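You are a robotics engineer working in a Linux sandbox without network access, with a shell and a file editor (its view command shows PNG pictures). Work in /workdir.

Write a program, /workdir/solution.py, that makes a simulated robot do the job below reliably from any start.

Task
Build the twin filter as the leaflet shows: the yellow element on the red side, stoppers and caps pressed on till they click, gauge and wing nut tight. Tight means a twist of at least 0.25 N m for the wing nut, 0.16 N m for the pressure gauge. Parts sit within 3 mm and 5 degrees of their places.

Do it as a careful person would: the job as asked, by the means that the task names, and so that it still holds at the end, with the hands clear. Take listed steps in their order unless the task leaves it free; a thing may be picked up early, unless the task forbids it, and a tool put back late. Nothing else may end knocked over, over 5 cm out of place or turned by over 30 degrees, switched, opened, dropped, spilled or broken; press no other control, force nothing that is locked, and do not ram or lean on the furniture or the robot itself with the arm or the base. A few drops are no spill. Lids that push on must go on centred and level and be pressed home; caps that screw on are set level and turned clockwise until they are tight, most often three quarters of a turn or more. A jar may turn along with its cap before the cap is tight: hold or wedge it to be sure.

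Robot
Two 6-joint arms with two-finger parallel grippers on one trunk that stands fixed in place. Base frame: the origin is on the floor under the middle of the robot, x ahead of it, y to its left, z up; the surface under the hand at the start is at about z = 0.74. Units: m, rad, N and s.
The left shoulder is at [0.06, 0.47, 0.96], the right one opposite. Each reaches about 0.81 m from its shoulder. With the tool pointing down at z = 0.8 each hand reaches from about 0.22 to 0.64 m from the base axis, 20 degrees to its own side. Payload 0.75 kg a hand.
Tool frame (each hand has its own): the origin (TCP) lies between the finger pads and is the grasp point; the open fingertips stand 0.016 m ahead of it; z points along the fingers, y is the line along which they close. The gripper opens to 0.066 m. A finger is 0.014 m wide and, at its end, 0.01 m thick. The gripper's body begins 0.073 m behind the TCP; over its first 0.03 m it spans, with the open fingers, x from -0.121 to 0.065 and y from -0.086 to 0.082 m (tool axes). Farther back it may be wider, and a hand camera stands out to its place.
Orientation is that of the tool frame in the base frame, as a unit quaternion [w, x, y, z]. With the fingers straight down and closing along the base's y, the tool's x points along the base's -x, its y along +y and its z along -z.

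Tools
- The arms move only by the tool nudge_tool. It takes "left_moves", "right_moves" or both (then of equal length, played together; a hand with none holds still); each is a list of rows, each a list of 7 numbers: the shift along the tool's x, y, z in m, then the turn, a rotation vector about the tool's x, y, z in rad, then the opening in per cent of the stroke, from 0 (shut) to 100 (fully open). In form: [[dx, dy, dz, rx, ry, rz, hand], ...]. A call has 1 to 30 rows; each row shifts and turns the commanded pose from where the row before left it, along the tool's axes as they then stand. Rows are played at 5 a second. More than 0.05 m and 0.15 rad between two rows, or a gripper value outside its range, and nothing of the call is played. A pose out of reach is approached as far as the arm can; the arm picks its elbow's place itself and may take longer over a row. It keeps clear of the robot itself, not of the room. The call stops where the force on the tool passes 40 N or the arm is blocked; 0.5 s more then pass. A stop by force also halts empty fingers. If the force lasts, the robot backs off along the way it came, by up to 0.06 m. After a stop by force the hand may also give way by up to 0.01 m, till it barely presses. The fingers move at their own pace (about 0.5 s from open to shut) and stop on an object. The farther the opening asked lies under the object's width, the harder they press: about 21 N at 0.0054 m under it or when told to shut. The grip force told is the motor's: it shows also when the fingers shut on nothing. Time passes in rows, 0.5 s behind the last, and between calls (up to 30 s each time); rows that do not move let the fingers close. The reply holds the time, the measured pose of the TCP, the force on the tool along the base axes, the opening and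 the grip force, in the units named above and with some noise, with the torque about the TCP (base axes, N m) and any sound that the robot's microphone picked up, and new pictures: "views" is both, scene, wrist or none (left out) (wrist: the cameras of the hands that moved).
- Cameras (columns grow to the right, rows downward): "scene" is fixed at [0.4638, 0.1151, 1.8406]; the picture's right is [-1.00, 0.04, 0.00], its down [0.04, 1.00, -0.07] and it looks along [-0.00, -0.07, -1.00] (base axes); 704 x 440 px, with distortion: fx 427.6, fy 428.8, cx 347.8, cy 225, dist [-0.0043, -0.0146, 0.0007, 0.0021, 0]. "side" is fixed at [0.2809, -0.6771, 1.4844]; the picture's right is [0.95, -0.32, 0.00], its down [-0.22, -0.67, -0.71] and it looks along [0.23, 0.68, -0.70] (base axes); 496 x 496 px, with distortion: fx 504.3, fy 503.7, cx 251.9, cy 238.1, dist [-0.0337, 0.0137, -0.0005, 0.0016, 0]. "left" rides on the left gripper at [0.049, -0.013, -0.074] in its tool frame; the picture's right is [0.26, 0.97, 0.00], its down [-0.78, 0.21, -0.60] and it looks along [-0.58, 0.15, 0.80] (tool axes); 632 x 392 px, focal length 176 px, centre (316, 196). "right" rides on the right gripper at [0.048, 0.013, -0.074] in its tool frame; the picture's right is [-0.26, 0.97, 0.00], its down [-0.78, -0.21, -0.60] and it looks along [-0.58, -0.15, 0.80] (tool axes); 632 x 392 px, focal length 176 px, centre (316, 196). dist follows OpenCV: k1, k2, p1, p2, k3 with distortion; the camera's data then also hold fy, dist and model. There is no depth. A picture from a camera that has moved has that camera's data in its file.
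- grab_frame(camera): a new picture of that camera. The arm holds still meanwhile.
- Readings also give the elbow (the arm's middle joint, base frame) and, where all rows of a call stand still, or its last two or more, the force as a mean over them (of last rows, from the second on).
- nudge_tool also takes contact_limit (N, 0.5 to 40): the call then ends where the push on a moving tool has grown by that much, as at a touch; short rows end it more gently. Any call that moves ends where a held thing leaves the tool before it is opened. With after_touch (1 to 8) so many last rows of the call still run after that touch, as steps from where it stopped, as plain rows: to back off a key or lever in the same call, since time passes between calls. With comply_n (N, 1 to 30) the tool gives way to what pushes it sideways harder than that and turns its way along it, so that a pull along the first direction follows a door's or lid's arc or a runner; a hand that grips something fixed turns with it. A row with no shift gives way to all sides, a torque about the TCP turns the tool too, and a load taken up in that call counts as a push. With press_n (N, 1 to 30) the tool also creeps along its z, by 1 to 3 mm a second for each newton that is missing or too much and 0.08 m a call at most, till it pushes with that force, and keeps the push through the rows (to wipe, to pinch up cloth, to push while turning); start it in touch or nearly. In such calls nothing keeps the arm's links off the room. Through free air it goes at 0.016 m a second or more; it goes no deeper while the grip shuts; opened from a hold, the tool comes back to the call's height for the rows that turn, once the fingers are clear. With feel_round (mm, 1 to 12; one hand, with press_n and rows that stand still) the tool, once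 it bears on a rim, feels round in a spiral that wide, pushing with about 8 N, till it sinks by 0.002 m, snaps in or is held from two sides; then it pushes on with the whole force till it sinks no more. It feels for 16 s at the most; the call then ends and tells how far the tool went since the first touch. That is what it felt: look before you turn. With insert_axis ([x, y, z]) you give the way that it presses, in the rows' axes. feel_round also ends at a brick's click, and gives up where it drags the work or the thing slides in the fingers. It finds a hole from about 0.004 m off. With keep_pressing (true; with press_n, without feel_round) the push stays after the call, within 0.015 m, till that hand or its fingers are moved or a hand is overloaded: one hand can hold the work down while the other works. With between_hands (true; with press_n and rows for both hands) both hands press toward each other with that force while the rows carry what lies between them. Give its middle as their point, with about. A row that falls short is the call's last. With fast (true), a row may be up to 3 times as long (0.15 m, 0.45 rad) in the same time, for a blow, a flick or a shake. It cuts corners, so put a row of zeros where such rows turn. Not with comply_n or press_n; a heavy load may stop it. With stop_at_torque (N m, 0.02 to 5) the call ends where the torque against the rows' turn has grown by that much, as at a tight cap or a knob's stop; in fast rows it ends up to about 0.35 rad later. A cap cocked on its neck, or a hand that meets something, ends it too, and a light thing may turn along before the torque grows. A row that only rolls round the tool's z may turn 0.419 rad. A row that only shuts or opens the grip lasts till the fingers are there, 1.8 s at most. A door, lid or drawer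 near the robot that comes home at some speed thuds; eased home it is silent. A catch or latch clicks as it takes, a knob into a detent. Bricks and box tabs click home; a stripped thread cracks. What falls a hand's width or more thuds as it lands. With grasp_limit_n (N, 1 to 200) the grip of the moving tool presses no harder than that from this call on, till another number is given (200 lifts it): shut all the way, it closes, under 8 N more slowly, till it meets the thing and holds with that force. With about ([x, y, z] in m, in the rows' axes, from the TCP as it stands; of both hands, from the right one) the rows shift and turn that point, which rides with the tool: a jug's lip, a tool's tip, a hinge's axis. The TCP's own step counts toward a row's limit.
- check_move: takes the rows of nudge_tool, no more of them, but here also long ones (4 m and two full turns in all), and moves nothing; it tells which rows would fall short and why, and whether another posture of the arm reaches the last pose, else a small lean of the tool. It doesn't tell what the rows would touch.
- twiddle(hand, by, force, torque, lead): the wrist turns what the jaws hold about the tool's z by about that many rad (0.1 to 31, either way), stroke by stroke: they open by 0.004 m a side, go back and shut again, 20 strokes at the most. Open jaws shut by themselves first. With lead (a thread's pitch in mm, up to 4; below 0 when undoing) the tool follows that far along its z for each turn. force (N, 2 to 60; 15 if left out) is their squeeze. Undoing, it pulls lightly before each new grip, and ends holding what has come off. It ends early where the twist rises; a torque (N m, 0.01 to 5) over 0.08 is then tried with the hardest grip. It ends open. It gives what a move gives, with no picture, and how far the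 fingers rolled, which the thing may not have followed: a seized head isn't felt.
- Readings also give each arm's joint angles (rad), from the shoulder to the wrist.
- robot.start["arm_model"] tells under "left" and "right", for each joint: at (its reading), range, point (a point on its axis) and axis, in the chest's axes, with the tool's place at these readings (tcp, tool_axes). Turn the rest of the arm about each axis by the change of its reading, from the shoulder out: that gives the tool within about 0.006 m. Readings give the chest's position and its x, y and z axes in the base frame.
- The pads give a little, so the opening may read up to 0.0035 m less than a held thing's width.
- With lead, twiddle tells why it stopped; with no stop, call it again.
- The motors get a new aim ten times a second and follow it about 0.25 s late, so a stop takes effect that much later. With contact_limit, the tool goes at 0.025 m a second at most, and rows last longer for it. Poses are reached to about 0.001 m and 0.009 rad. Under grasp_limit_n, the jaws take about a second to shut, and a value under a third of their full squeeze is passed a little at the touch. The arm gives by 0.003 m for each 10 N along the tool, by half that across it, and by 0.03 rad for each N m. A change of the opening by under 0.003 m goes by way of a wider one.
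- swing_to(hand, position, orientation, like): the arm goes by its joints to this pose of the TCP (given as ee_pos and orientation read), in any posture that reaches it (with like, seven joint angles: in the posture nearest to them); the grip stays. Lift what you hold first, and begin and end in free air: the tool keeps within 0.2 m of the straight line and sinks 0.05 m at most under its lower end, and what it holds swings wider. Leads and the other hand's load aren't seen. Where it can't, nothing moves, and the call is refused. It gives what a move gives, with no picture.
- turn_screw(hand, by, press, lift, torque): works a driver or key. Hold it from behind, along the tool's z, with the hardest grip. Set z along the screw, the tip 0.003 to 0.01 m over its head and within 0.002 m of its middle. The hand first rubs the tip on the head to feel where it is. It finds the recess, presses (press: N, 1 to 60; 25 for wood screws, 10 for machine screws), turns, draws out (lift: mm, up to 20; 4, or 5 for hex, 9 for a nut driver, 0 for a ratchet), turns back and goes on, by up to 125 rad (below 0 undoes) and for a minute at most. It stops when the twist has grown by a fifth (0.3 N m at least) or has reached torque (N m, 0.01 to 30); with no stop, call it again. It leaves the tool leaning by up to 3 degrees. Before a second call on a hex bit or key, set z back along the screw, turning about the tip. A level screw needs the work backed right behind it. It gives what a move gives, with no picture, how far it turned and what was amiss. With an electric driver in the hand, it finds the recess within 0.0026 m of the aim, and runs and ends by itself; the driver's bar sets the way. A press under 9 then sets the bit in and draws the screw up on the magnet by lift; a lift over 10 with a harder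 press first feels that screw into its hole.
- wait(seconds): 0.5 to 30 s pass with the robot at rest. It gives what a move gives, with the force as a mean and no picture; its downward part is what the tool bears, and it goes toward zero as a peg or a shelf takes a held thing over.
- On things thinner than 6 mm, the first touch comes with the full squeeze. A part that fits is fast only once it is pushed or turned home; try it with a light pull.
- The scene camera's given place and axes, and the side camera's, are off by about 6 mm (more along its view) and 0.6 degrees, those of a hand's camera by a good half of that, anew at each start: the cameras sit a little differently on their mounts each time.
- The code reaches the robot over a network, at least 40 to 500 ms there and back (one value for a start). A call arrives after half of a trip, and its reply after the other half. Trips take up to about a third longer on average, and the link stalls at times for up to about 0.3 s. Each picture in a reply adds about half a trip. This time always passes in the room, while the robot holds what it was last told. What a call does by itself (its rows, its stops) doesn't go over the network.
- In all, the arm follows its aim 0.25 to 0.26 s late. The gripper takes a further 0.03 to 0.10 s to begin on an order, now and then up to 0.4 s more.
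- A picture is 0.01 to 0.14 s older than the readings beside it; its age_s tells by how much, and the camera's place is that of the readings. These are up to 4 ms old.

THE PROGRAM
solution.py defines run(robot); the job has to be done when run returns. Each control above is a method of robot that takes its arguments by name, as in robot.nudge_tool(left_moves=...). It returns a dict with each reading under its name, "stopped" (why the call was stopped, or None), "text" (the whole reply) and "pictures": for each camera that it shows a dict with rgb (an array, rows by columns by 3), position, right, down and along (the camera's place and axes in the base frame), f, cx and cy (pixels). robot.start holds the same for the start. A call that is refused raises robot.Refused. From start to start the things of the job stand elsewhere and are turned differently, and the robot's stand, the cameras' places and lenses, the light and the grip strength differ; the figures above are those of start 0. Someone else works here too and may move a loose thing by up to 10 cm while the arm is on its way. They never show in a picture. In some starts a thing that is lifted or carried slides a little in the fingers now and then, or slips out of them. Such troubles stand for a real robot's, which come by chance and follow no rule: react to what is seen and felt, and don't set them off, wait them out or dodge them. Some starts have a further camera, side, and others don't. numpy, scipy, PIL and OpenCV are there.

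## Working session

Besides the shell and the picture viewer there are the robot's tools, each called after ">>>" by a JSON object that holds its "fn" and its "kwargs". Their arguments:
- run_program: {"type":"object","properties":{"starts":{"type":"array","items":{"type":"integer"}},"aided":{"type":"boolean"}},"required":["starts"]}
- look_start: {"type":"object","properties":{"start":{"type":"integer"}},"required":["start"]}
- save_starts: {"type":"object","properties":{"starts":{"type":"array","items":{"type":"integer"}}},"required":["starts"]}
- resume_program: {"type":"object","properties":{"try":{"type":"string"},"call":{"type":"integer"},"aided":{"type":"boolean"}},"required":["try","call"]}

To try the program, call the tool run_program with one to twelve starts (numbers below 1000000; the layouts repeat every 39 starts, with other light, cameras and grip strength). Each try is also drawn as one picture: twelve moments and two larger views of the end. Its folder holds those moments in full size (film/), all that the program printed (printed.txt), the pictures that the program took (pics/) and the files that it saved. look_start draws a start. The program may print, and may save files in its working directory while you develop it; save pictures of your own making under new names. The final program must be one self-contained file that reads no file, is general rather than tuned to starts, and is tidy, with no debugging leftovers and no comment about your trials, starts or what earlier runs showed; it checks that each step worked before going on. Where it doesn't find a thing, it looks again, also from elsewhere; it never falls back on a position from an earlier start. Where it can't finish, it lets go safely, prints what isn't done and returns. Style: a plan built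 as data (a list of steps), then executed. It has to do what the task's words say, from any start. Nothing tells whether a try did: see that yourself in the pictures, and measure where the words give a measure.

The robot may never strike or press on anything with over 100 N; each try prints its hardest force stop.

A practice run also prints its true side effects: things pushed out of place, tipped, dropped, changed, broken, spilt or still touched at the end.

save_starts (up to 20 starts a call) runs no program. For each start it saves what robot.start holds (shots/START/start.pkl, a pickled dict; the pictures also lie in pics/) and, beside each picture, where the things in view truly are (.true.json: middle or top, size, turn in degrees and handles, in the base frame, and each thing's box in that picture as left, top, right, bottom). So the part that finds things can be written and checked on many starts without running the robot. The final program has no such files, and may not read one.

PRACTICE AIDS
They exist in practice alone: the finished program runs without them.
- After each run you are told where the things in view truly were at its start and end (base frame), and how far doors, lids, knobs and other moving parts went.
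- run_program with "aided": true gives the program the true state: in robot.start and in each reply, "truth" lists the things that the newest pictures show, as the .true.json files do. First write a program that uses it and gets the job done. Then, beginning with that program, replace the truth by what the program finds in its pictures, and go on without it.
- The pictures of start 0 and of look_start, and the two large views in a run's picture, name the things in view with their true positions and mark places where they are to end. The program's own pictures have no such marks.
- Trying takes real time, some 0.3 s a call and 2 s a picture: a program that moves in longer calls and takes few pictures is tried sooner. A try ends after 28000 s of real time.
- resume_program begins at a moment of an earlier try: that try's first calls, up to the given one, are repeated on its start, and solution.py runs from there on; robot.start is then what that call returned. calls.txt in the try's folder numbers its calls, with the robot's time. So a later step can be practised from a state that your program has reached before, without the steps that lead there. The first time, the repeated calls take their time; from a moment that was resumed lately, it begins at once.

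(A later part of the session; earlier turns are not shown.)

```bash
cd /workdir; cat src/k_planning.py src/l_job.py
```

```text
from j_handling import *  #dev


# ---------------------------------------------------------------- choosing the next move

DETOUR, DEAD_END = 5.0, 40.0


@dataclass
class Move:
    """Take a part with one arm, by the grasps wanted; then fit it or, given a place, set it down there.

    Given a tool pose behind the part instead, push it along.
    """
    cost: float
    arm: Arm = None
    part: Part = None
    wanted: np.ndarray = None
    place: np.ndarray = None
    behind: np.ndarray = None


def cheapest(moves):
    return min([Move(np.inf), *moves], key=lambda move: move.cost)


class Planner:
    """Finds the next move towards a step: fit the part, or first shift it or what is in its way."""

    def __init__(self, cell):
        self.cell = cell

    def picks(self, arm, kind, pose, skip=()):
        """What each grip and lean costs on a part that rests at this pose; one that another lies on has none."""
        space = self.cell.space(arm, skip, [(kind.shape, pose)], alone=True)
        others = [(part.kind.shape, part.pose) for part in self.cell.loose() if part not in skip]
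        pinned = gap_to(others, apply(pose, kind.shape.points) + UP * 6 * MM).min() < -3 * MM
        return rate_picks(space, kind, levelled(kind, pose)).min(-1) + (np.inf if pinned else 0.0)

    def fittings(self, arm, step, skip):
        """What each grip and lean costs when the part is fitted."""
        space = self.cell.space(arm, skip, alone=True)
        return np.array([rate_fittings(space, step, self.cell.base, tools[:, 0], grip.width * MM)[1].min(-1)
                         for grip, tools in zip(step.kind.grips, grasp_table(step.kind))])

    def free_places(self, part, slant, arms, shunned=None, skip=()):
        """Poses at which the part could rest on the table, each with a cost for lack of room.

        Roomy ones that are near to all these arms tend to come first.
        """
        cell, shape, bodies = self.cell, part.kind.shape, self.cell.bodies([part, *skip])
        inland = cell.inland()
        room = np.minimum(inland, gap_to(bodies, SPOTS + UP * 4 * MM))
        far = np.max([np.linalg.norm(SPOTS - arm.linkage.shoulder, axis=2) for arm in arms], 0)
        ranks = (far - 0.6).clip(0) / 0.04 + 3 * np.exp(-room / 0.05) + cell.rng.uniform(0, 1.5, room.shape)
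        usable = (room > 0.02) & (np.abs(SPOTS[..., :2] - (0.42, 0)) < (0.22, 0.56)).all(2)
        if shunned is not None:
            usable &= np.linalg.norm(SPOTS[..., :2] - shunned[:2], axis=2) > 0.17
        spots = SPOTS[usable][np.argsort(ranks[usable])]
        while len(spots):
            spot, spots = spots[0], spots[np.linalg.norm(spots - spots[0], axis=1) > 0.012]
            place = shifted(resting(part.kind, slant * DEG, cell.rng.uniform(0, 2 * math.pi)), spot)
            points = apply(place, shape.points[::5])
            gap = min(gap_to(bodies, points).min(), value_at(inland, points).min() - 5 * MM)
            if gap > 7 * MM:
                yield place, 3 * math.exp(-gap / 0.04) + 4 * math.exp(-gap / 0.008)

    def relay(self, step, part, tries, shunned=None, skip=(), suits=None):
        """Setting the part down, as upright as can be, at a place that suits and from where it is easier to fit."""
        arms, kind, skip = self.cell.arms, part.kind, [part, *skip]
        picks = [self.picks(arm, kind, part.pose, skip) for arm in arms]
        if not np.isfinite(picks).any():
            return Move(np.inf)
        fittings, best = [self.fittings(arm, step, skip) for arm in arms], Move(np.inf)
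        nearer = arms[np.min(picks, (1, 2)).argmin()]
        as_it_lies = tilt(levelled(kind, part.pose)) / DEG
        for slant in [rest for rest in kind.rests if rest == 0 or 30 < rest < as_it_lies + 35] + [as_it_lies] * (as_it_lies > 10):
            pairs = zip(*(self.free_places(part, slant, near, shunned, skip) for near in (arms, [nearer])))
            for index, (place, crowding) in enumerate(chain.from_iterable(pairs)):
                if index == tries or (index >= 16 and best.cost < DEAD_END):
                    break
                there = [self.picks(arm, kind, place, skip) for arm in arms]
                later = crowding + min(np.add(there, fittings).min(), DEAD_END)
                move = cheapest(Move((pick + wanted).min() + later, arm, part, wanted, place)
                                for arm, pick, wanted in zip(arms, picks, there))
                if move.cost < best.cost and (suits is None or suits(place)):
                    best = move
            if np.isfinite(best.cost):
                break
        return best

    def aside(self, part, point, others=(), is_clear=None):
        """Shifting a part away from the point, to where is_clear holds once the others are gone too."""
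        def suits(place):
            home, part.pose = part.pose, place
            clear = is_clear is None or is_clear(others)
            part.pose = home
            return clear

        return self.relay(next(step for step in reversed(PLAN) if step.kind is part.kind), part, 40, point, suits=suits)

    def make_room(self, point, own, is_clear):
        """Shifting one of the fewest parts near the point, own aside, without which is_clear holds."""
        near = [part for part in self.cell.loose() if part is not own and part.kind in KINDS]
        near.sort(key=lambda part: norm(part.middle - point))
        for size in (1, 2, 3):
            for group in filter(is_clear, combinations(near[:9 - size], size)):
                for part in group:
                    move = self.aside(part, point, [other for other in group if other is not part], is_clear)
                    if np.isfinite(move.cost):
                        return move
        return Move(np.inf)

    def next_move(self, step):
        arms, seat = self.cell.arms, (self.cell.base @ step.seat)[:3, 3]
        parts = [part for part in self.cell.loose() if part.kind.name == step.kind.name]
        parts = [part for part in parts if norm((part.middle - seat)[:2]) < 0.045] or parts
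        if not parts:
            return self.uncovering(step.kind)
        if parts[0].kind is EDGEWISE_YOKE:
            picks = {arm: self.picks(arm, EDGEWISE_YOKE, parts[0].pose, parts) for arm in arms}
            best = cheapest(Move(costs.min(), arm, parts[0], np.zeros_like(costs)) for arm, costs in picks.items())
            return self.or_else(best if np.isfinite(best.cost) else self.freeing(parts[0]), parts)
        moves = [Move(0.0, arm, part, self.fittings(arm, step, [part])) for part in parts for arm in arms]
        if not any(np.isfinite(move.wanted).any() for move in moves):
            move = self.make_room(seat, None, lambda skip: np.isfinite([self.fittings(arm, step, skip) for arm in arms]).any())
            return self.or_else(move, [min(self.cell.loose(), key=lambda part: norm(part.middle - seat))])
        for move in moves:
            move.cost = (self.picks(move.arm, step.kind, move.part.pose, [move.part]) + move.wanted).min()
        best = cheapest(moves)
        if best.cost > min(move.wanted.min() for move in moves) + DETOUR + 3:
            detour = cheapest(self.relay(step, part, 20 if np.isfinite(best.cost) else 80) for part in parts)
            best = detour if detour.cost + DETOUR < best.cost else best
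        for part in parts:
            if best.cost > DEAD_END:
                clearing = self.opening_relay(step, part) if self.within_reach(part) else self.freeing(part)
                best = clearing if np.isfinite(clearing.cost) else best
        return self.or_else(best, parts)

    def or_else(self, move, parts):
        """The move if there is one; else these parts are looked for anew and, if found the same, one is pushed."""
        if np.isfinite(move.cost):
            return move
        unsure = [part for part in parts if not self.cell.misses_at(part)]
        for part in unsure:
            self.cell.give_up(part)
        if not unsure:
            move = cheapest(self.raking(arm, part) for part in parts for arm in self.cell.arms)
        if not np.isfinite(move.cost):
            raise Lost(f"no hand can get at the {parts[0].kind.name}")
        return move

    def raking(self, arm, part):
        """Pushing a part towards where there is more room, and where this arm reaches well."""
        cell, points, best = self.cell, apply(part.pose, part.kind.shape.points), Move(np.inf)
        others, inland, low = cell.bodies([part]), cell.inland(), points[:, 2].min()
        with_it, without = cell.space(arm, alone=True), cell.space(arm, [part], alone=True)
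        axes = pointing(AZIMUTHS, np.radians([0, 20, 40, 60])[:, None])
        for way in turns(2, AZIMUTHS)[:, :, 0]:
            path = points + np.linspace(0.2, 0.8, 4)[:, None, None] * RAKE * way
            gaps = gap_to(others, path + UP * 3 * MM).min(1)
            if gaps.min() < min(0, gap_to(others, points).min()) - MM or value_at(inland, path[-1]).min() < 0.02:
                continue
            tip = part.middle + way * (((points - part.middle) @ way).min() - 13 * MM)
            tip[2] = low + np.clip(0.3 * (part.top - low), 2 * MM, 10 * MM)
            tools = frames(tip - axes @ FINGERTIP, axes)
            costs = rate_stands(with_it, tools, 0.0, (5 * MM, 0.02, part.top - tip[2] + 0.015))
            for share in (0.3, 0.65, 1):
                costs += rate_stands(without, frame(share * RAKE * way) @ tools, 0.0, (5 * MM,)) / 3
            ahead = gap_to(others, path[-1] * (1, 1, 0) + UP * (TABLE + 5 * MM)).min()
            cost = costs.min() + 4 * math.exp(-ahead / 0.03) + 40 * abs(norm(path[-1].mean(0) - arm.linkage.shoulder) - 0.47)
            best = cheapest([best, Move(cost, arm, part, behind=tools[np.unravel_index(costs.argmin(), costs.shape)])])
        return best

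    def within_reach(self, part, skip=()):
        return any(np.isfinite(self.picks(arm, part.kind, part.pose, (part, *skip))).any() for arm in self.cell.arms)

    def freeing(self, part):
        """Shifting what keeps both hands from a part."""
        return self.make_room(part.middle, part, lambda skip: self.within_reach(part, skip))

    def opening_relay(self, step, part):
        """Shifting what is in the way of the relay that would be best on a clear table."""
        ideal, arms = self.relay(step, part, 40, skip=self.cell.loose()), self.cell.arms

        def is_clear(skip):
            there = {arm: self.picks(arm, part.kind, ideal.place, (part, *skip)) for arm in arms}
            return (np.isfinite(there[ideal.arm] + self.picks(ideal.arm, part.kind, part.pose, (part, *skip))).any()
                    and any(np.isfinite(there[arm] + self.fittings(arm, step, (part, *skip))).any() for arm in arms))

        return self.make_room(ideal.place[:3, 3], part, is_clear) if ideal.cost < DEAD_END else Move(np.inf)

    def uncovering(self, kind):
        """Shifting the yoke where it lies aslant, as a part that is not in sight may be under it."""
        for part in self.cell.loose():
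            if part.kind is YOKE and tilt(levelled(YOKE, part.pose)) > 3 * DEG:
                return self.or_else(self.aside(part, part.middle), [part])
        raise Lost(f"no {kind.name} is in sight")
from k_planning import *  #dev


# ---------------------------------------------------------------- the job

MOST_MOVES, MOST_TURNS = 14, 9


class Job:
    """Works through the plan; after any trouble it clears the hands, looks again and plans anew."""

    def __init__(self, robot):
        self.cell = Cell(robot)
        self.hands = {arm: Hand(self.cell, arm) for arm in self.cell.arms}
        self.planner = Planner(self.cell)

    def part_of(self, step):
        return next((part for part in self.cell.parts if part.step is step), None)

    def left_to_do(self):
        return [step for step in PLAN if not (self.part_of(step) and self.part_of(step).done)]

    def take_again(self, part, hand):
        """Takes hold of a part on the base, with this hand unless the other does better; gives hand, grip and seat."""
        biting = part.twist > 0.6 * part.step.twist
        for _ in range(3):
            options = [(cost + 3 * (each is not hand) - 10 * (biting and grip.firm and run > 40 * DEG), each, grip, tool)
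                       for each in self.hands.values() for cost, grip, tool, run in each.regrasps(part)]
            cost, chosen, grip, tool = min(options, key=lambda option: option[0])
            self.cell.robot.say('  next', chosen.arm.side, grip.width, 'cost %.1f lean %.0f' % (cost, 180 - tilt(tool) / DEG))  #dev
            if not np.isfinite(cost):
                break
            if hand and hand is not chosen:
                hand.withdraw(part)
                self.cell.park(hand.arm)
            hand, seat = chosen, chosen.regrasp(part, grip, tool)
            if seat is not None:
                return hand, grip, seat
        raise Trouble(f"no hand can take hold of the {part.kind.name}")

    def screw(self, part, hand=None):
        """Turns a part that sits on its thread, stroke by stroke, till fresh grips find it tight at once."""
        step, turned, turned_low, stops, height = part.step, 0.0, 0.0, 0, math.inf
        while stops < (2 if height < 1.5 * MM else 3):
            if turned > MOST_TURNS * 2 * math.pi:
                part.step = None if height > 2 * MM else step
                raise Lost(f"the {part.kind.name} does not get tight")
            hand, grip, seat = self.take_again(part, hand)
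            height = hand.height(seat)
            reserve = (1.6 if turned_low < 3 * math.pi else 1.2) if grip.firm else (1.2 if stops else 0.8)
            angle, hard = hand.stroke(step, seat, reserve * step.twist)
            hand.leave_on(step, seat, height)
            turned, turned_low = turned + max(angle, 30 * DEG), turned_low + angle * (height < MM)
            stops = hard * (stops + 1 if angle < 70 * DEG else 1)
        part.done = height < 3.5 * MM
        hand.withdraw(part)

    def press(self, part, step, hand, seat):
        """Presses the held part till it clicks and lets go; it is done unless it is heard to come off again."""
        hand.press(seat)
        part.done = True
        hand.leave_on(step, seat)
        hand.withdraw(part)
        part.done = hand.clicked()

    def fit(self, hand, step):
        """Puts the held part on the base in the way that the step asks for."""
        part = hand.arm.part
        seat = hand.insert(step)
        if step.way == "screw":
            part.step, part.on_base = step, shifted(step.seat, UP * step.rest * MM)
            hand.stroke(step, seat, 1.2 * step.twist)
            hand.leave_on(step, seat, step.rest * MM)
            self.screw(part, hand)
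        elif step.way == "press":
            self.press(part, step, hand, seat)
        else:
            part.done = True
            hand.leave_on(step, seat)
            hand.withdraw(part)
            hand.inspect(part)

    def finish(self, part):
        """Goes on with a part that sits on its place but is not yet tight or home."""
        if part.step.way == "screw":
            return self.screw(part)
        hand, _, seat = self.take_again(part, None)
        hand.arm.heard.clear()
        self.press(part, part.step, hand, seat)

    def work_on(self, step):
        """Makes one move towards the step."""
        if self.part_of(step):
            return self.finish(self.part_of(step))
        move = self.planner.next_move(step)
        self.cell.robot.move(step, move)  #dev
        hand, part = self.hands[move.arm], move.part
        if move.behind is not None:
            hand.rake(part, move.behind)
            raise Lost(f"the {part.kind.name} had to be pushed into the open")
        grip, tool, held, over = hand.approach(part, move.wanted)
        if part.kind is EDGEWISE_YOKE:
            hand.topple(part, tool)
            raise Lost("the yoke had to be pushed over")
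        if step.way == "lay" and self.cell.adopt(part, step):
            return
        hand.pick(part, grip, tool, held, over)
        if move.place is None:
            self.fit(hand, step)
        else:
            hand.put_down(move.place)

    def empty(self, hand):
        """Frees the hand of its part: on its seat, on the open table, or as one that has been lost."""
        arm, part = hand.arm, hand.arm.part
        arm.stay(2)
        if part.step:
            hand.let_go()
        elif not hand.holds():
            hand.let_go()
            step = self.left_to_do()[0]
            seat = self.cell.base @ shifted(step.seat, UP * step.rest * MM)
            if norm((part.pose - seat)[:2, 3]) < 0.015:
                part.pose = frame(seat[:3, 3], rot_z(heading(part.pose[:3, 0])))
            else:
                self.cell.parts.remove(part)
        else:
            arm.lift(0.04)
            for slant in part.kind.rests:
                places = [entry for entry, _ in zip(self.planner.free_places(part, slant, [arm]), range(40))]
                costs = [hand.placings(place)[1].min() + crowding for place, crowding in places]
                if np.isfinite(costs).any():
                    return hand.put_down(places[np.argmin(costs)][0], watch=False)
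            raise Trouble(f"there is no place for the {part.kind.name}")

    def stand_back(self):
        """Empties both hands and parks the arms, with some tries."""
        for hand in self.hands.values():
            for attempt in range(4):
                try:
                    if hand.arm.part:
                        self.empty(hand)
                    if attempt or self.cell.space(hand.arm).clearance(hand.arm.joints[None], hand.arm.opening) < 0.01:
                        hand.arm.lift(0.04)
                    self.cell.park(hand.arm)
                    break
                except Trouble as trouble:
                    print(f"Standing back: {trouble}.")
                    self.cell.robot.say('TROUBLE back', trouble)  #dev

    def run(self):
        cell, moves, lost = self.cell, dict.fromkeys(PLAN, 0), True
        cell.survey()
        cell.robot.surveyed()  #dev
        while self.left_to_do() and moves[self.left_to_do()[0]] < MOST_MOVES:
            moves[self.left_to_do()[0]] += 1
            try:
                if lost:
                    cell.take_stock()
                else:
                    cell.glance()
                lost, step = False, self.left_to_do()[0]
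                self.work_on(step)
                cell.misses.clear()
                cell.robot.done(step)  #dev
            except Trouble as trouble:
                print(f"Trying again: {trouble}.")
                cell.robot.say('TROUBLE', trouble)  #dev
                lost = lost or isinstance(trouble, Lost)
            self.stand_back()


def run(robot):
    job = Job(robot)
    job.cell.robot.job(job)  #dev
    try:
        job.run()
    except Trouble as trouble:
        print(f"Giving up: {trouble}.")
        job.stand_back()
    for step in job.left_to_do():
        print(f"Not done: {step.name}.")
    if not job.left_to_do():
        print("The twin filter is built.")
```

```bash
cd /workdir; cat src/d_fitting.py src/e_parts.py
```

```text
from c_arm import *  #dev


# ---------------------------------------------------------------- pictures and edge fitting

def to_tones(rgb):
    """Brightness and two colour differences, scaled so that like steps count alike."""
    red, green, blue = np.moveaxis(np.sqrt(np.asarray(rgb, np.float32) + 12) * 16, -1, 0)
    return np.stack([(red + green + blue) / 3, (red - green) * 0.8, (red + green - 2 * blue) * 0.4], -1)


class Picture:
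    """One camera picture, made a plain pinhole view, with its edge maps.

    screens are the bodies (shape and pose) that may hide what is looked for.
    """

    BINS = 8

    def __init__(self, data):
        self.rgb = np.ascontiguousarray(data["rgb"])
        self.focal = np.array([data["f"], data.get("fy", data["f"])], float)
        self.centre = np.array([data["cx"], data["cy"]], float) - 0.5
        if "dist" in data:
            matrix = np.array([[self.focal[0], 0, self.centre[0]], [0, self.focal[1], self.centre[1]], [0, 0, 1]])
            self.rgb = cv2.undistort(self.rgb, matrix, np.array(data["dist"], float))
        axes = np.array([data["right"], data["down"], data["along"]], float).T
        self.pose = frame(data["position"], Rotation.from_matrix(axes).as_matrix())
        self.height, self.width = self.rgb.shape[:2]
        self.tones = cv2.GaussianBlur(to_tones(self.rgb), (0, 0), 0.6)
        self.maps, self.screens = {}, []

    def among(self, bodies, shape, pose):
        """The same picture, screened also by those of the bodies that may hide some of this one."""
        view, eye = copy(self), self.pose[:3, 3]
        way, view.screens = apply(pose, shape.middle) - eye, list(self.screens)
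        for other, other_pose in bodies:
            towards = apply(other_pose, other.middle) - eye
            sines = np.clip([shape.reach / norm(way), other.reach / norm(towards)], 0, 1)
            itself = other is shape and norm(way - towards) < 0.6 * shape.reach
            if not itself and math.acos(min(1.0, unit(way) @ unit(towards))) < np.arcsin(sines).sum():
                view.screens.append((other, other_pose))
        return view

    def pixels(self, local):
        """Pixels of points given in the camera's own frame."""
        return local[..., :2] / local[..., 2:].clip(5 * MM) * self.focal + self.centre

    def project(self, points):
        return self.pixels(apply(inverse(self.pose), points))

    def rays(self, pixels):
        flat = (np.asarray(pixels, float) - self.centre) / self.focal
        return np.concatenate([flat, np.ones(flat.shape[:-1] + (1,))], -1) @ self.pose[:3, :3].T

    def on_level(self, pixels, z):
        rays = self.rays(pixels)
        return self.pose[:3, 3] + rays * (z - self.pose[2, 3]) / rays[..., 2:].clip(None, -1e-3)

    def in_sight(self, points):
        """Which of the points lie in the picture and behind no screen."""
        local = apply(inverse(self.pose), points)
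        pixels = self.pixels(local)
        seen = (local[:, 2] > 0.015) & ((pixels > 3) & (pixels < (self.width - 4, self.height - 4))).all(1)
        for shape, pose in self.screens:
            if seen.any():
                back = inverse(pose)
                seen[seen] = ~shape.hides(apply(back, points[seen]), apply(back, self.pose[:3, 3]), 1.0 * MM)
        return seen

    def brightness(self, points):
        """How bright the picture is at those of the points that are in sight."""
        column, row = np.round(self.project(points[self.in_sight(points)])).astype(int).T
        return self.tones[row, column, 0]

    def sample(self, maps, pixels, layers):
        """The maps' values at the pixels, each from its own layer."""
        column = (pixels[..., 0] + 0.5).astype(int).clip(0, self.width - 1)
        row = (pixels[..., 1] + 0.5).astype(int).clip(0, self.height - 1)
        return maps[layers, row, column].astype(np.float32)

    def direction(self, normals):
        return np.round(np.arctan2(normals[:, 1], normals[:, 0]) / math.pi * self.BINS).astype(int) % self.BINS

    def edges(self):
        """For each pixel, how clear an edge it is and the angle of that edge's normal."""
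        if "edges" not in self.maps:
            gx, gy = (cv2.Sobel(self.tones, cv2.CV_32F, *order, scale=1 / 8) for order in ((1, 0), (0, 1)))
            xx, yy, xy = (gx * gx).sum(2), (gy * gy).sum(2), (gx * gy).sum(2)
            power = np.hypot(xx - yy, 2 * xy)
            self.maps["edges"] = power / (power + 0.7 * cv2.blur(power, (7, 7)) + 9), np.arctan2(2 * xy, xx - yy) / 2
        return self.maps["edges"]

    def edge_map(self, slack):
        """For each edge direction, how well an edge within slack pixels agrees with it."""
        if slack not in self.maps:
            strength, angle = self.edges()
            kernel, layers = cv2.getStructuringElement(cv2.MORPH_ELLIPSE, (2 * slack + 1,) * 2), []
            for index in range(self.BINS):
                agreement = np.cos(2 * (angle - index * math.pi / self.BINS)).clip(0)
                wide = cv2.GaussianBlur(cv2.dilate(strength * agreement * agreement ** 2, kernel), (0, 0), 0.6 * slack)
                layers.append(wide - 0.5 * cv2.blur(wide, (25, 25)))
            self.maps[slack] = np.array(layers, np.float16)
        return self.maps[slack]

    def edge_peaks(self, pixels, normals, span):
        """Offsets and weights of the edges that cross each normal within span pixels."""
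        steps = np.arange(-span - 1, span + 1.01, 0.5)
        line = pixels[:, None] + steps[:, None] * normals[:, None]
        across = normals[:, None, ::-1] * (1, -1)
        profile = sum(cv2.remap(self.tones, (line + side * across).astype(np.float32), None, cv2.INTER_LINEAR,
                                borderMode=cv2.BORDER_REPLICATE) for side in (-1, 0, 1)) / 3
        slope = np.linalg.norm(profile[:, 2:] - profile[:, :-2], axis=2)
        before, here, after = slope[:, :-2], slope[:, 1:-1], slope[:, 2:]
        bend = (2 * here - before - after).clip(1e-6)
        offsets = steps[2:-2] + 0.25 * ((after - before) / bend).clip(-1, 1)
        weights = here ** 2 / (here ** 2 + 25 + 0.1 * slope.max(1, keepdims=True) ** 2)
        weights = weights * ((here > before) & (here >= after))
        best = np.argsort(-weights, axis=1)[:, :4]
        return np.take_along_axis(offsets, best, 1), np.take_along_axis(weights, best, 1)


@dataclass
class Fit:
    """A fitted pose, its covariance, the share of edge points found and how many were in view."""
    pose: np.ndarray
    cov: np.ndarray
    score: float
    count: int
    surprise: float = 0.0

    def merit(self):
        return (self.score - 0.3) * math.sqrt(self.count) - 0.03 * self.surprise


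def visible_edges(picture, shape, pose):
    """The shape's edge points (turned, about its origin) in sight, with their pixels and normals."""
    eye = apply(inverse(pose), picture.pose[:3, 3])
    points, tangents = shape.edges(eye)
    keep = np.flatnonzero(~shape.hides(points, eye))
    keep = keep[picture.in_sight(apply(pose, points[keep]))]
    pixels, ahead = picture.project(apply(pose, points[keep] + np.array([0, MM])[:, None, None] * tangents[keep]))
    normals = (ahead - pixels)[:, ::-1] * (1, -1) / np.linalg.norm(ahead - pixels, axis=1, keepdims=True).clip(1e-9)
    return points[keep] @ pose[:3, :3].T, pixels, normals


def pixel_rates(picture, pose, arms):
    """How the pixels of points at arms from the pose's origin move with a twist: (n, 2, 6)."""
    axes = picture.pose[:3, :3]
    local = (arms + pose[:3, 3] - picture.pose[:3, 3]) @ axes
    depth = local[:, 2, None, None]
    shift = (axes.T[:2] - (local[:, :2, None] / depth) * axes.T[2]) / depth * picture.focal[:, None]
    return np.concatenate([shift, np.cross(arms[:, None], shift)], 2)


def refine(pictures, shape, pose, prior, cov, blurs=(2.5, 1.5, 0.9, 0.6)):
    """Pulls the shape's edges onto the pictures' edges, held by a prior pose with covariance."""
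    stiffness = np.linalg.inv(cov)
    firmness, score, count = stiffness, 0.0, 0
    for blur in blurs:
        rows, offsets, weights = [], [], []
        for picture in pictures:
            arms, pixels, normals = visible_edges(picture, shape, pose)
            if len(arms):
                rows.append(np.einsum("ni,nij->nj", normals, pixel_rates(picture, pose, arms)))
                peaks = picture.edge_peaks(pixels, normals, math.ceil(2 * blur + 1))
                offsets.append(peaks[0])
                weights.append(peaks[1])
        if sum(map(len, rows)) < 8:
            return Fit(pose, cov, 0.0, 0)
        rows, offsets, weights = np.vstack(rows), np.vstack(offsets), np.vstack(weights)
        count, twist, pull = len(rows), np.zeros(6), offset(pose, prior)
        trust = min(1.0, math.sqrt(60 / count)) / max(blur, 0.8) ** 2
        for _ in range(4):
            match = weights * np.exp(-0.5 * ((offsets - (rows @ twist)[:, None]) / blur) ** 2)
            share = match / (match.sum(1, keepdims=True) + 0.2)
            firmness = stiffness + trust * (rows.T * share.sum(1)) @ rows
            twist = np.linalg.solve(firmness, trust * rows.T @ (share * offsets).sum(1) + stiffness @ pull)
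        score = float((weights * np.exp(-0.5 * (offsets - (rows @ twist)[:, None]) ** 2 / 0.8)).max(1).mean())
        pose = nudged(pose, twist)
    error = offset(prior, pose)
    return Fit(pose, np.linalg.inv(firmness), score, count, float(error @ stiffness @ error))


def edge_probes(pictures, shape, pose, most):
    """Up to most of the shape's edge points in sight, by picture: (picture, points, edge directions)."""
    seen = [(picture, *visible_edges(picture, shape, pose)) for picture in pictures]
    share, probes = min(1.0, most / max(1, sum(len(entry[1]) for entry in seen))), []
    for picture, arms, _, normals in seen:
        chosen = np.linspace(0, len(arms) - 1, round(share * len(arms))).astype(int)
        if len(chosen):
            probes.append((picture, arms[chosen], picture.direction(normals[chosen])))
    return probes


def rate_twists(probes, pose, twists, slack):
    """How well the probes meet edges after each twist of the pose, and their pixels then."""
    turnings = Rotation.from_rotvec(twists[:, 3:]).as_matrix().transpose(0, 2, 1)
    values, pixels = [], []
    for picture, arms, bins in probes:
        axes, origins = picture.pose[:3, :3], pose[:3, 3] + twists[:, :3] - picture.pose[:3, 3]
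        pixels.append(picture.pixels(arms @ (turnings @ axes) + (origins @ axes)[:, None]))
        values.append(picture.sample(picture.edge_map(slack), pixels[-1], bins))
    return np.hstack(values).mean(1), np.hstack(pixels)


def likely_poses(pictures, shape, prior, cov, keep, tries):
    """Tries many poses around the prior against the edge maps; gives the best that differ."""
    probes = edge_probes(pictures, shape, prior, 160)
    if sum(len(arms) for _, arms, _ in probes) < 8:
        return [prior]
    rng, root = np.random.default_rng(0), np.linalg.cholesky(cov)

    def rate(draws, slack):
        scores, pixels = rate_twists(probes, prior, draws @ root.T, slack)
        return scores - 0.003 * (draws ** 2).sum(1), pixels

    rates = np.vstack([pixel_rates(picture, prior, arms) for picture, arms, _ in probes]) @ root
    gains, ways = np.linalg.eigh(np.einsum("nij,nik->jk", rates, rates) / len(rates))
    draws = np.vstack([np.zeros(6), rng.normal(size=(tries, 6))])
    for slack, jitter in ((3, 2.5), (3, 1.5), (1, 0.8)):
        best = draws[np.argsort(-rate(draws, slack)[0])[:min(40, tries // 20)]]
        steps = np.minimum(0.5, jitter / np.sqrt(gains.clip(1e-9))) / 1.5
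        draws = np.vstack([best, np.repeat(best, 12, 0) + (rng.normal(size=(len(best) * 12, 6)) * steps) @ ways.T])
    scores, pixels = rate(draws, 1)
    found = []
    for index in np.argsort(-scores)[:200]:
        if all(np.abs(pixels[index] - pixels[other]).mean() > 1.5 for other in found):
            found.append(index)
            if len(found) == keep:
                break
    return [nudged(prior, root @ draws[index]) for index in found]


def locate(pictures, shape, prior, cov, keep=3, tries=1500):
    """The best fit of the shape near the prior pose."""
    starts = likely_poses(pictures, shape, prior, cov, keep, tries)
    return max((refine(pictures, shape, start, prior, cov) for start in starts), key=Fit.merit)


def track(pictures, shape, pose, close, wide):
    """The fit close to the pose, or one from the wider prior where that is clearly better."""
    near, far = locate(pictures, shape, pose, close, 2, 500), locate(pictures, shape, pose, wide)
    return (far, True) if far.score > near.score + 0.08 else (near, False)


def scan(picture, shape, area, yaws=(-math.pi, math.pi), keep=6):
    """Finds a large upright thing on the table anywhere in the area (x0, x1, y0, y1)."""
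    spots = np.mgrid[area[0]:area[1]:0.012, area[2]:area[3]:0.012, TABLE:TABLE + 1].reshape(3, -1).T
    edges, axes, best = picture.edge_map(3), picture.pose[:3, :3], []
    local = ((spots - picture.pose[:3, 3]) @ axes).astype(np.float32)
    for yaw in np.arange(*yaws, 0.012 / shape.reach):
        arms, _, normals = visible_edges(picture, shape, frame(spots.mean(0), rot_z(yaw)))
        chosen = np.linspace(0, len(arms) - 1, min(len(arms), 90)).astype(int)
        pixels = picture.pixels(local[:, None] + (arms[chosen] @ axes).astype(np.float32))
        scores = picture.sample(edges, pixels, picture.direction(normals[chosen])).mean(1)
        best += [(scores[index], frame(spots[index], rot_z(yaw))) for index in np.argsort(-scores)[:2]]
    poses = []
    for _, pose in sorted(best, key=lambda entry: -entry[0]):
        apart = [offset(pose, other) for other in poses]
        if len(poses) < keep and all(norm(twist[:3]) + shape.reach * norm(twist[3:]) > 0.03 for twist in apart):
            poses.append(pose)
    fits = [locate([picture], shape, pose, spread((8, 8, 10), (0.6, 0.6, 3)), keep=2, tries=500) for pose in poses]
    return max(fits, key=Fit.merit)
from d_fitting import *  #dev


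# ---------------------------------------------------------------- the things of the job

def base_shape():
    rounds = [(0, 17.8, 3.6, 0, 29.8, 184.4), (0, -36, 11.6, 5.6, 29.8, 41.3)]
    marks = [[(x, -55.7, z) for x, z in ((-44.8, 11.9), (44.8, 11.9), (44.8, 24.2), (-44.8, 24.2), (-44.8, 11.9))]]
    rim = [(0, 70), (69.4, 70), (69.4, 61.2), (76.8, 61.2), (76.8, 70), (111.7, 70), (122, 59.7), (122, 45.7),
           (113.2, 45.7), (113.2, 38.3), (122, 38.3), (122, 0)]
    for side in (-1, 1):
        rounds += [(58 * side, 17.8, *sizes) for sizes in ((20.7, 0, 29.8, 43.7), (18, 0, 46, 46), (7, 0, 46, 65.7))]
        rounds += [(82 * side, -36, *sizes) for sizes in ((15.7, 0, 29.8, 32.2), (7.05, 0, 32.2, 43.9), (5.5, 4, 46.3, 46.3))]
        marks += [[(x * side, y * half, 8) for x, y in rim] for half in (-1, 1)]
    plate = [(x, y, z) for x, y in box(-122, 122, -70, 70, 10.3) for z in (0, 7.6)]
    return Shape(rounds, [(box(-104.5, 104.5, -55.7, 51.8), 9.8, 29.8)], marks, [plate])


def board_shapes():
    """The two wooden boards that are fixed to the table beside the base."""
    posts = [(x, y, radius, bore, 8.8, 20.8) for x in (-45, 45) for y, radius, bore in ((30, 18.9, 0), (-45, 12.9, 8))]
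    rests = [(box(x - 19, x + 19, y - 1.9, y + 1.9), 8.8, 14.8) for x in (-45, 45) for y in (10.5, 49.5)]
    pegs = [(-45, -35, 11.9, 5.1, 8.8, 20), (45, -35, 3, 0, 8.8, 15.2)]
    rails = [(box(x - 4.7, x + 4.7, 15, 64.6), 8.8, 18) for x in (-45, 45)]
    return (Shape(posts, [(box(-84.7, 84.7, -69.7, 69.7), 0.5, 8.8)] + rests),
            Shape(pegs, [(box(-94.9, 94.9, -69.7, 69.7), 0.5, 8.8)] + rails))


def leaflet_shape():
    sheet = [(-208, 0, 4), (208, 0, 4), (208, 149, 261), (-208, 149, 261)]
    return Shape(marks=[sheet + sheet[:1]], lumps=[sheet + [(x, y, 0) for x in (-208, 208) for y in (0, 160)]], pitch=6)


@lru_cache(None)
def finger_shape(half_mm):
    """Both fingers, as they hide things from the hand's camera."""
    blade = [(8, 0, 16), (-1, 0, 16), (8, 2, 16), (-1, 2, 16), (19, 5, -37), (19, 23, -37), (-23, 6, -50),
             (-23, 25, -50), (19, 7, -58), (19, 25, -58), (-21, 7, -58), (-21, 25, -58)]
    knuckle = [(x, y, z) for x, z in ((19, -36), (27, -41), (30, -49), (27, -56), (19, -58)) for y in (5.5, 25)]
    root = [(x, y, z) for x in (-20, 20) for y in (7, 25) for z in (-58, -73)]
    lumps = [[(x, side * (half_mm + y), z) for x, y, z in lump] for lump in (blade, knuckle, root) for side in (-1, 1)]
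    rail = [(x, y, z) for x in (-25, 22) for y in (-100, 100) for z in (-69, -90)]
    return Shape(marks=[[(8, half_mm, 16), (-1, half_mm, 16)]], lumps=lumps + [rail])


def circle(radius, z, x=0.0):
    angles = np.linspace(0, 2 * math.pi, max(12, int(1.5 * radius)) + 1)
    return [(x + radius * math.cos(angle), radius * math.sin(angle), z) for angle in angles]


def turned(*pieces, bands=(), pitch=2.0):
    """A round part from its pieces (radius, bore, bottom, top) and the bands (radius, z) round it."""
    return Shape([(0, 0, *piece) for piece in pieces], marks=[circle(*band) for band in bands], pitch=pitch)


def nut_shape():
    wing = [(8, 2.9), (13.1, 4.4), (23.6, 14.2), (23.8, 23.8), (19.2, 27), (11.1, 21.9), (7.6, 13)]
    marks = [[(side * x, y, z) for x, z in wing] for side in (-1, 1) for y in (-2.45, 2.45)]
    marks += [[(side * x, y, z) for y in (-2.45, 2.45)] for side in (-1, 1) for x, z in wing[2:6]]
    lumps = [[(side * x, y, z) for x, z in wing for y in (-2.45, 2.45)] for side in (-1, 1)]
    return Shape([(0, 0, 8.7, 4.4, 0.7, 12.9)], marks=marks, lumps=lumps, pitch=1.5)


def yoke_shape():
    holes = [circle(radius, z, x) for x, radius in ((-58.1, 5.85), (0, 4.75), (58.1, 5.85)) for z in (0.4, 11.6)]
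    return Shape(slabs=[(box(-75, 75, -12.9, 12.9), 0.4, 11.6)], marks=holes, pitch=2.0)


@dataclass(frozen=True)
class Grip:
    """A way to hold a part: its width there and how low the fingertips reach on it, in mm.

    With cant, the hand comes tipped sideways and the part rights itself between the pads. A grip
    that is not firm slips off under a hard twist.
    """
    width: float
    tips: float
    along: float = 0.0
    azimuth: float = 0.0
    cant: float = 0.0
    cost: float = 0.0
    firm: bool = True

    def fits(self, opening):
        return -5 < opening / MM - self.width < 2


@dataclass(frozen=True, eq=False)
class Kind:
    """A sort of part. Its origin lies under its middle as it stands; sizes are in mm.

    rests are the tilts about its x, in degrees, at which it can lie on a level surface.
    """
    name: str
    paints: str
    shape: Shape
    height: float
    grips: tuple
    rests: tuple
    count: int = 1
    round: bool = True
    reversible: bool = False


BASE, BOARDS, LEAFLET = base_shape(), board_shapes(), leaflet_shape()
BOARD_TOP, BLOCK_TOP = 9 * MM, 30 * MM
CAP_SHAPE = turned((11.87, 0, 0.7, 17.2), bands=((8.3, 0.7),), pitch=1.5)
ELEMENT_SHAPE = turned((16.7, 7.6, 0.5, 74.9), bands=((16.7, 5.5), (16.7, 70.4)))
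ELEMENT_GRIPS = (Grip(34, 53), Grip(34, 35, cost=0.6), Grip(34, 8, cost=4))
GAUGE_SHAPE = turned((4.75, 0, 0.8, 8.9), (7.7, 0, 8.9, 17.6), (20, 0, 17.6, 33.7), (17.84, 0, 35, 35))
STOPPER_SHAPE = turned((7.1, 0, 1, 10.5), (15.96, 0, 10.5, 13.5), (7.64, 0, 13.5, 26.5), pitch=1.5)
TUBE_SHAPE = turned((24.8, 22.2, 1.2, 114.9), bands=((25.45, 23.3), (25.45, 81.8)), pitch=2.5)
TUBE_GRIPS = (Grip(50, 92), Grip(50, 60, cost=0.6), Grip(50, 15, cost=4))
LID_SHAPE = turned((21.35, 0, 2.5, 8.6), (26.25, 0, 8.6, 20.2), (4.7, 0, 20.2, 28.7))
YOKE_GRIPS = tuple(Grip(26, 5 if cant else 2, along, cant=cant * DEG, cost=(along / 22) ** 2 + 0.3 * abs(cant))
                   for along in (0, -18, 18, -46, 46) for cant in (0, -10, 10))
NUT_GRIPS = (Grip(48, 14, azimuth=math.pi / 2, firm=False), Grip(18, 5, cost=0.3))

GAUGE = Kind("pressure gauge", "black grey", GAUGE_SHAPE, 35, (Grip(40, 20),), (0, 48, 90, 180))
RED_CAP = Kind("red port cap", "red", CAP_SHAPE, 18, (Grip(24, 4.5),), (0, 90, 180))
BLUE_CAP = Kind("blue port cap", "blue", CAP_SHAPE, 18, (Grip(24, 4.5),), (0, 90, 180))
RING = Kind("seal ring", "black", turned((26.75, 21.8, 0.8, 4.6)), 5, (Grip(54, 0.6),), (0, 17), count=2,
            reversible=True)
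YELLOW_ELEMENT = Kind("yellow filter element", "yellow", ELEMENT_SHAPE, 75, ELEMENT_GRIPS, (0, 90, 180))
WHITE_ELEMENT = Kind("white filter element", "grey", ELEMENT_SHAPE, 75, ELEMENT_GRIPS, (0, 90, 180))
STOPPER = Kind("green stopper", "green", STOPPER_SHAPE, 27, (Grip(16, 17.5), Grip(32, 6, cost=2)), (0, 46, 123, 180),
               count=2)
TUBE = Kind("polished tube", "black grey", TUBE_SHAPE, 115, TUBE_GRIPS, (0, 90), count=2)
LID = Kind("tube lid", "grey", LID_SHAPE, 30, (Grip(53, 8.5),), (0, 90, 157), count=2)
YOKE = Kind("blue yoke", "blue", yoke_shape(), 12, YOKE_GRIPS, (0, 90), round=False, reversible=True)
NUT = Kind("wing nut", "yellow", nut_shape(), 27, NUT_GRIPS, (0, 90, 114, 180), round=False)
EDGEWISE_YOKE = Kind("blue yoke", "blue", Shape(slabs=[(box(-75, 75, -5.6, 5.6), 0.4, 25.6)], pitch=2.0), 26,
                     tuple(Grip(53, 14, along, cost=abs(along) / 40) for along in (0, -25, 25)), (0,), round=False)
KINDS = (YOKE, RED_CAP, BLUE_CAP, YELLOW_ELEMENT, WHITE_ELEMENT, LID, GAUGE, STOPPER, TUBE, RING, NUT)


@dataclass(frozen=True)
class Step:
    """One step of the leaflet: a part, where its origin goes on the base and how it is put on.

    mouths are the heights over that place at which the part may catch on its way down, and rest the
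    height at which it stops by itself, all in mm. onto is the kind of part that it sits on, where
    that is not the base; twist is the least twist of a screwed part; berth is the least gap, in mm,
    that the hand keeps from other things; with sways the part is worked through its last mouth.
    """
    name: str
    kind: Kind
    place: tuple
    way: str
    mouths: tuple
    rest: float = 0.0
    onto: Kind = None
    twist: float = 0.0
    berth: float = 1.2
    sways: bool = False

    @property
    def seat(self):
        return frame(np.array(self.place) * MM)


@dataclass(eq=False)
class Part:
    """One part as it is known. Once it is on the base it has its step and its pose on the base.

    doubted tells that it once seemed to have moved; twist is what it last took to turn it.
    """
    kind: Kind
    pose: np.ndarray
    cov: np.ndarray
    step: Step = None
    on_base: np.ndarray = None
    done: bool = False
    doubted: bool = False
    twist: float = 0.0

    @property
    def middle(self):
        return apply(self.pose, self.kind.shape.middle)

    @property
    def top(self):
        return apply(self.pose, self.kind.shape.points)[:, 2].max()

    @property
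    def faintness(self):
        """The share of its edges that does not show: the sides of a lying tube mirror the mat."""
        return 0.08 * (self.kind is TUBE and tilt(self.pose) > 60 * DEG)


SEATS = (("red", -58), ("blue", 58))
PLAN = [
    Step("screw in the pressure gauge", GAUGE, (0, -36, 34.3), "screw", (7,), 3.3, twist=0.16, berth=4.5),
    Step("press the red cap on the red port", RED_CAP, (-82, -36, 32.5), "press", (14,), 1.5),
    Step("press the blue cap on the blue port", BLUE_CAP, (82, -36, 32.5), "press", (14,), 1.5),
    *[Step(f"lay a seal ring on the {side} side", RING, (x, 17.8, 29.8), "lay", (39, 16), 2, sways=True)
      for side, x in SEATS],
    Step("set the yellow element on the red side", YELLOW_ELEMENT, (-58, 17.8, 46), "lay", (22.5,)),
    Step("set the white element on the blue side", WHITE_ELEMENT, (58, 17.8, 46), "lay", (22.5,)),
    Step("press a stopper into the yellow element", STOPPER, (-58, 17.8, 111), "press", (10,), 1, YELLOW_ELEMENT),
    Step("press a stopper into the white element", STOPPER, (58, 17.8, 111), "press", (10,), 1, WHITE_ELEMENT),
    *[Step(f"set a tube on the {side} side", TUBE, (x, 17.8, 34.8), "lay", (103, 11)) for side, x in SEATS],
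    *[Step(f"put a lid on the {side} side", LID, (x, 17.8, 141.8), "lay", (8,), onto=TUBE) for side, x in SEATS],
    Step("lay the yoke over the rod and the lids", YOKE, (0, 17.8, 161.8), "lay", (22.6, 8.7)),
    Step("screw on the wing nut", NUT, (0, 17.8, 173.8), "screw", (10.6,), 7.5, twist=0.25),
]
```

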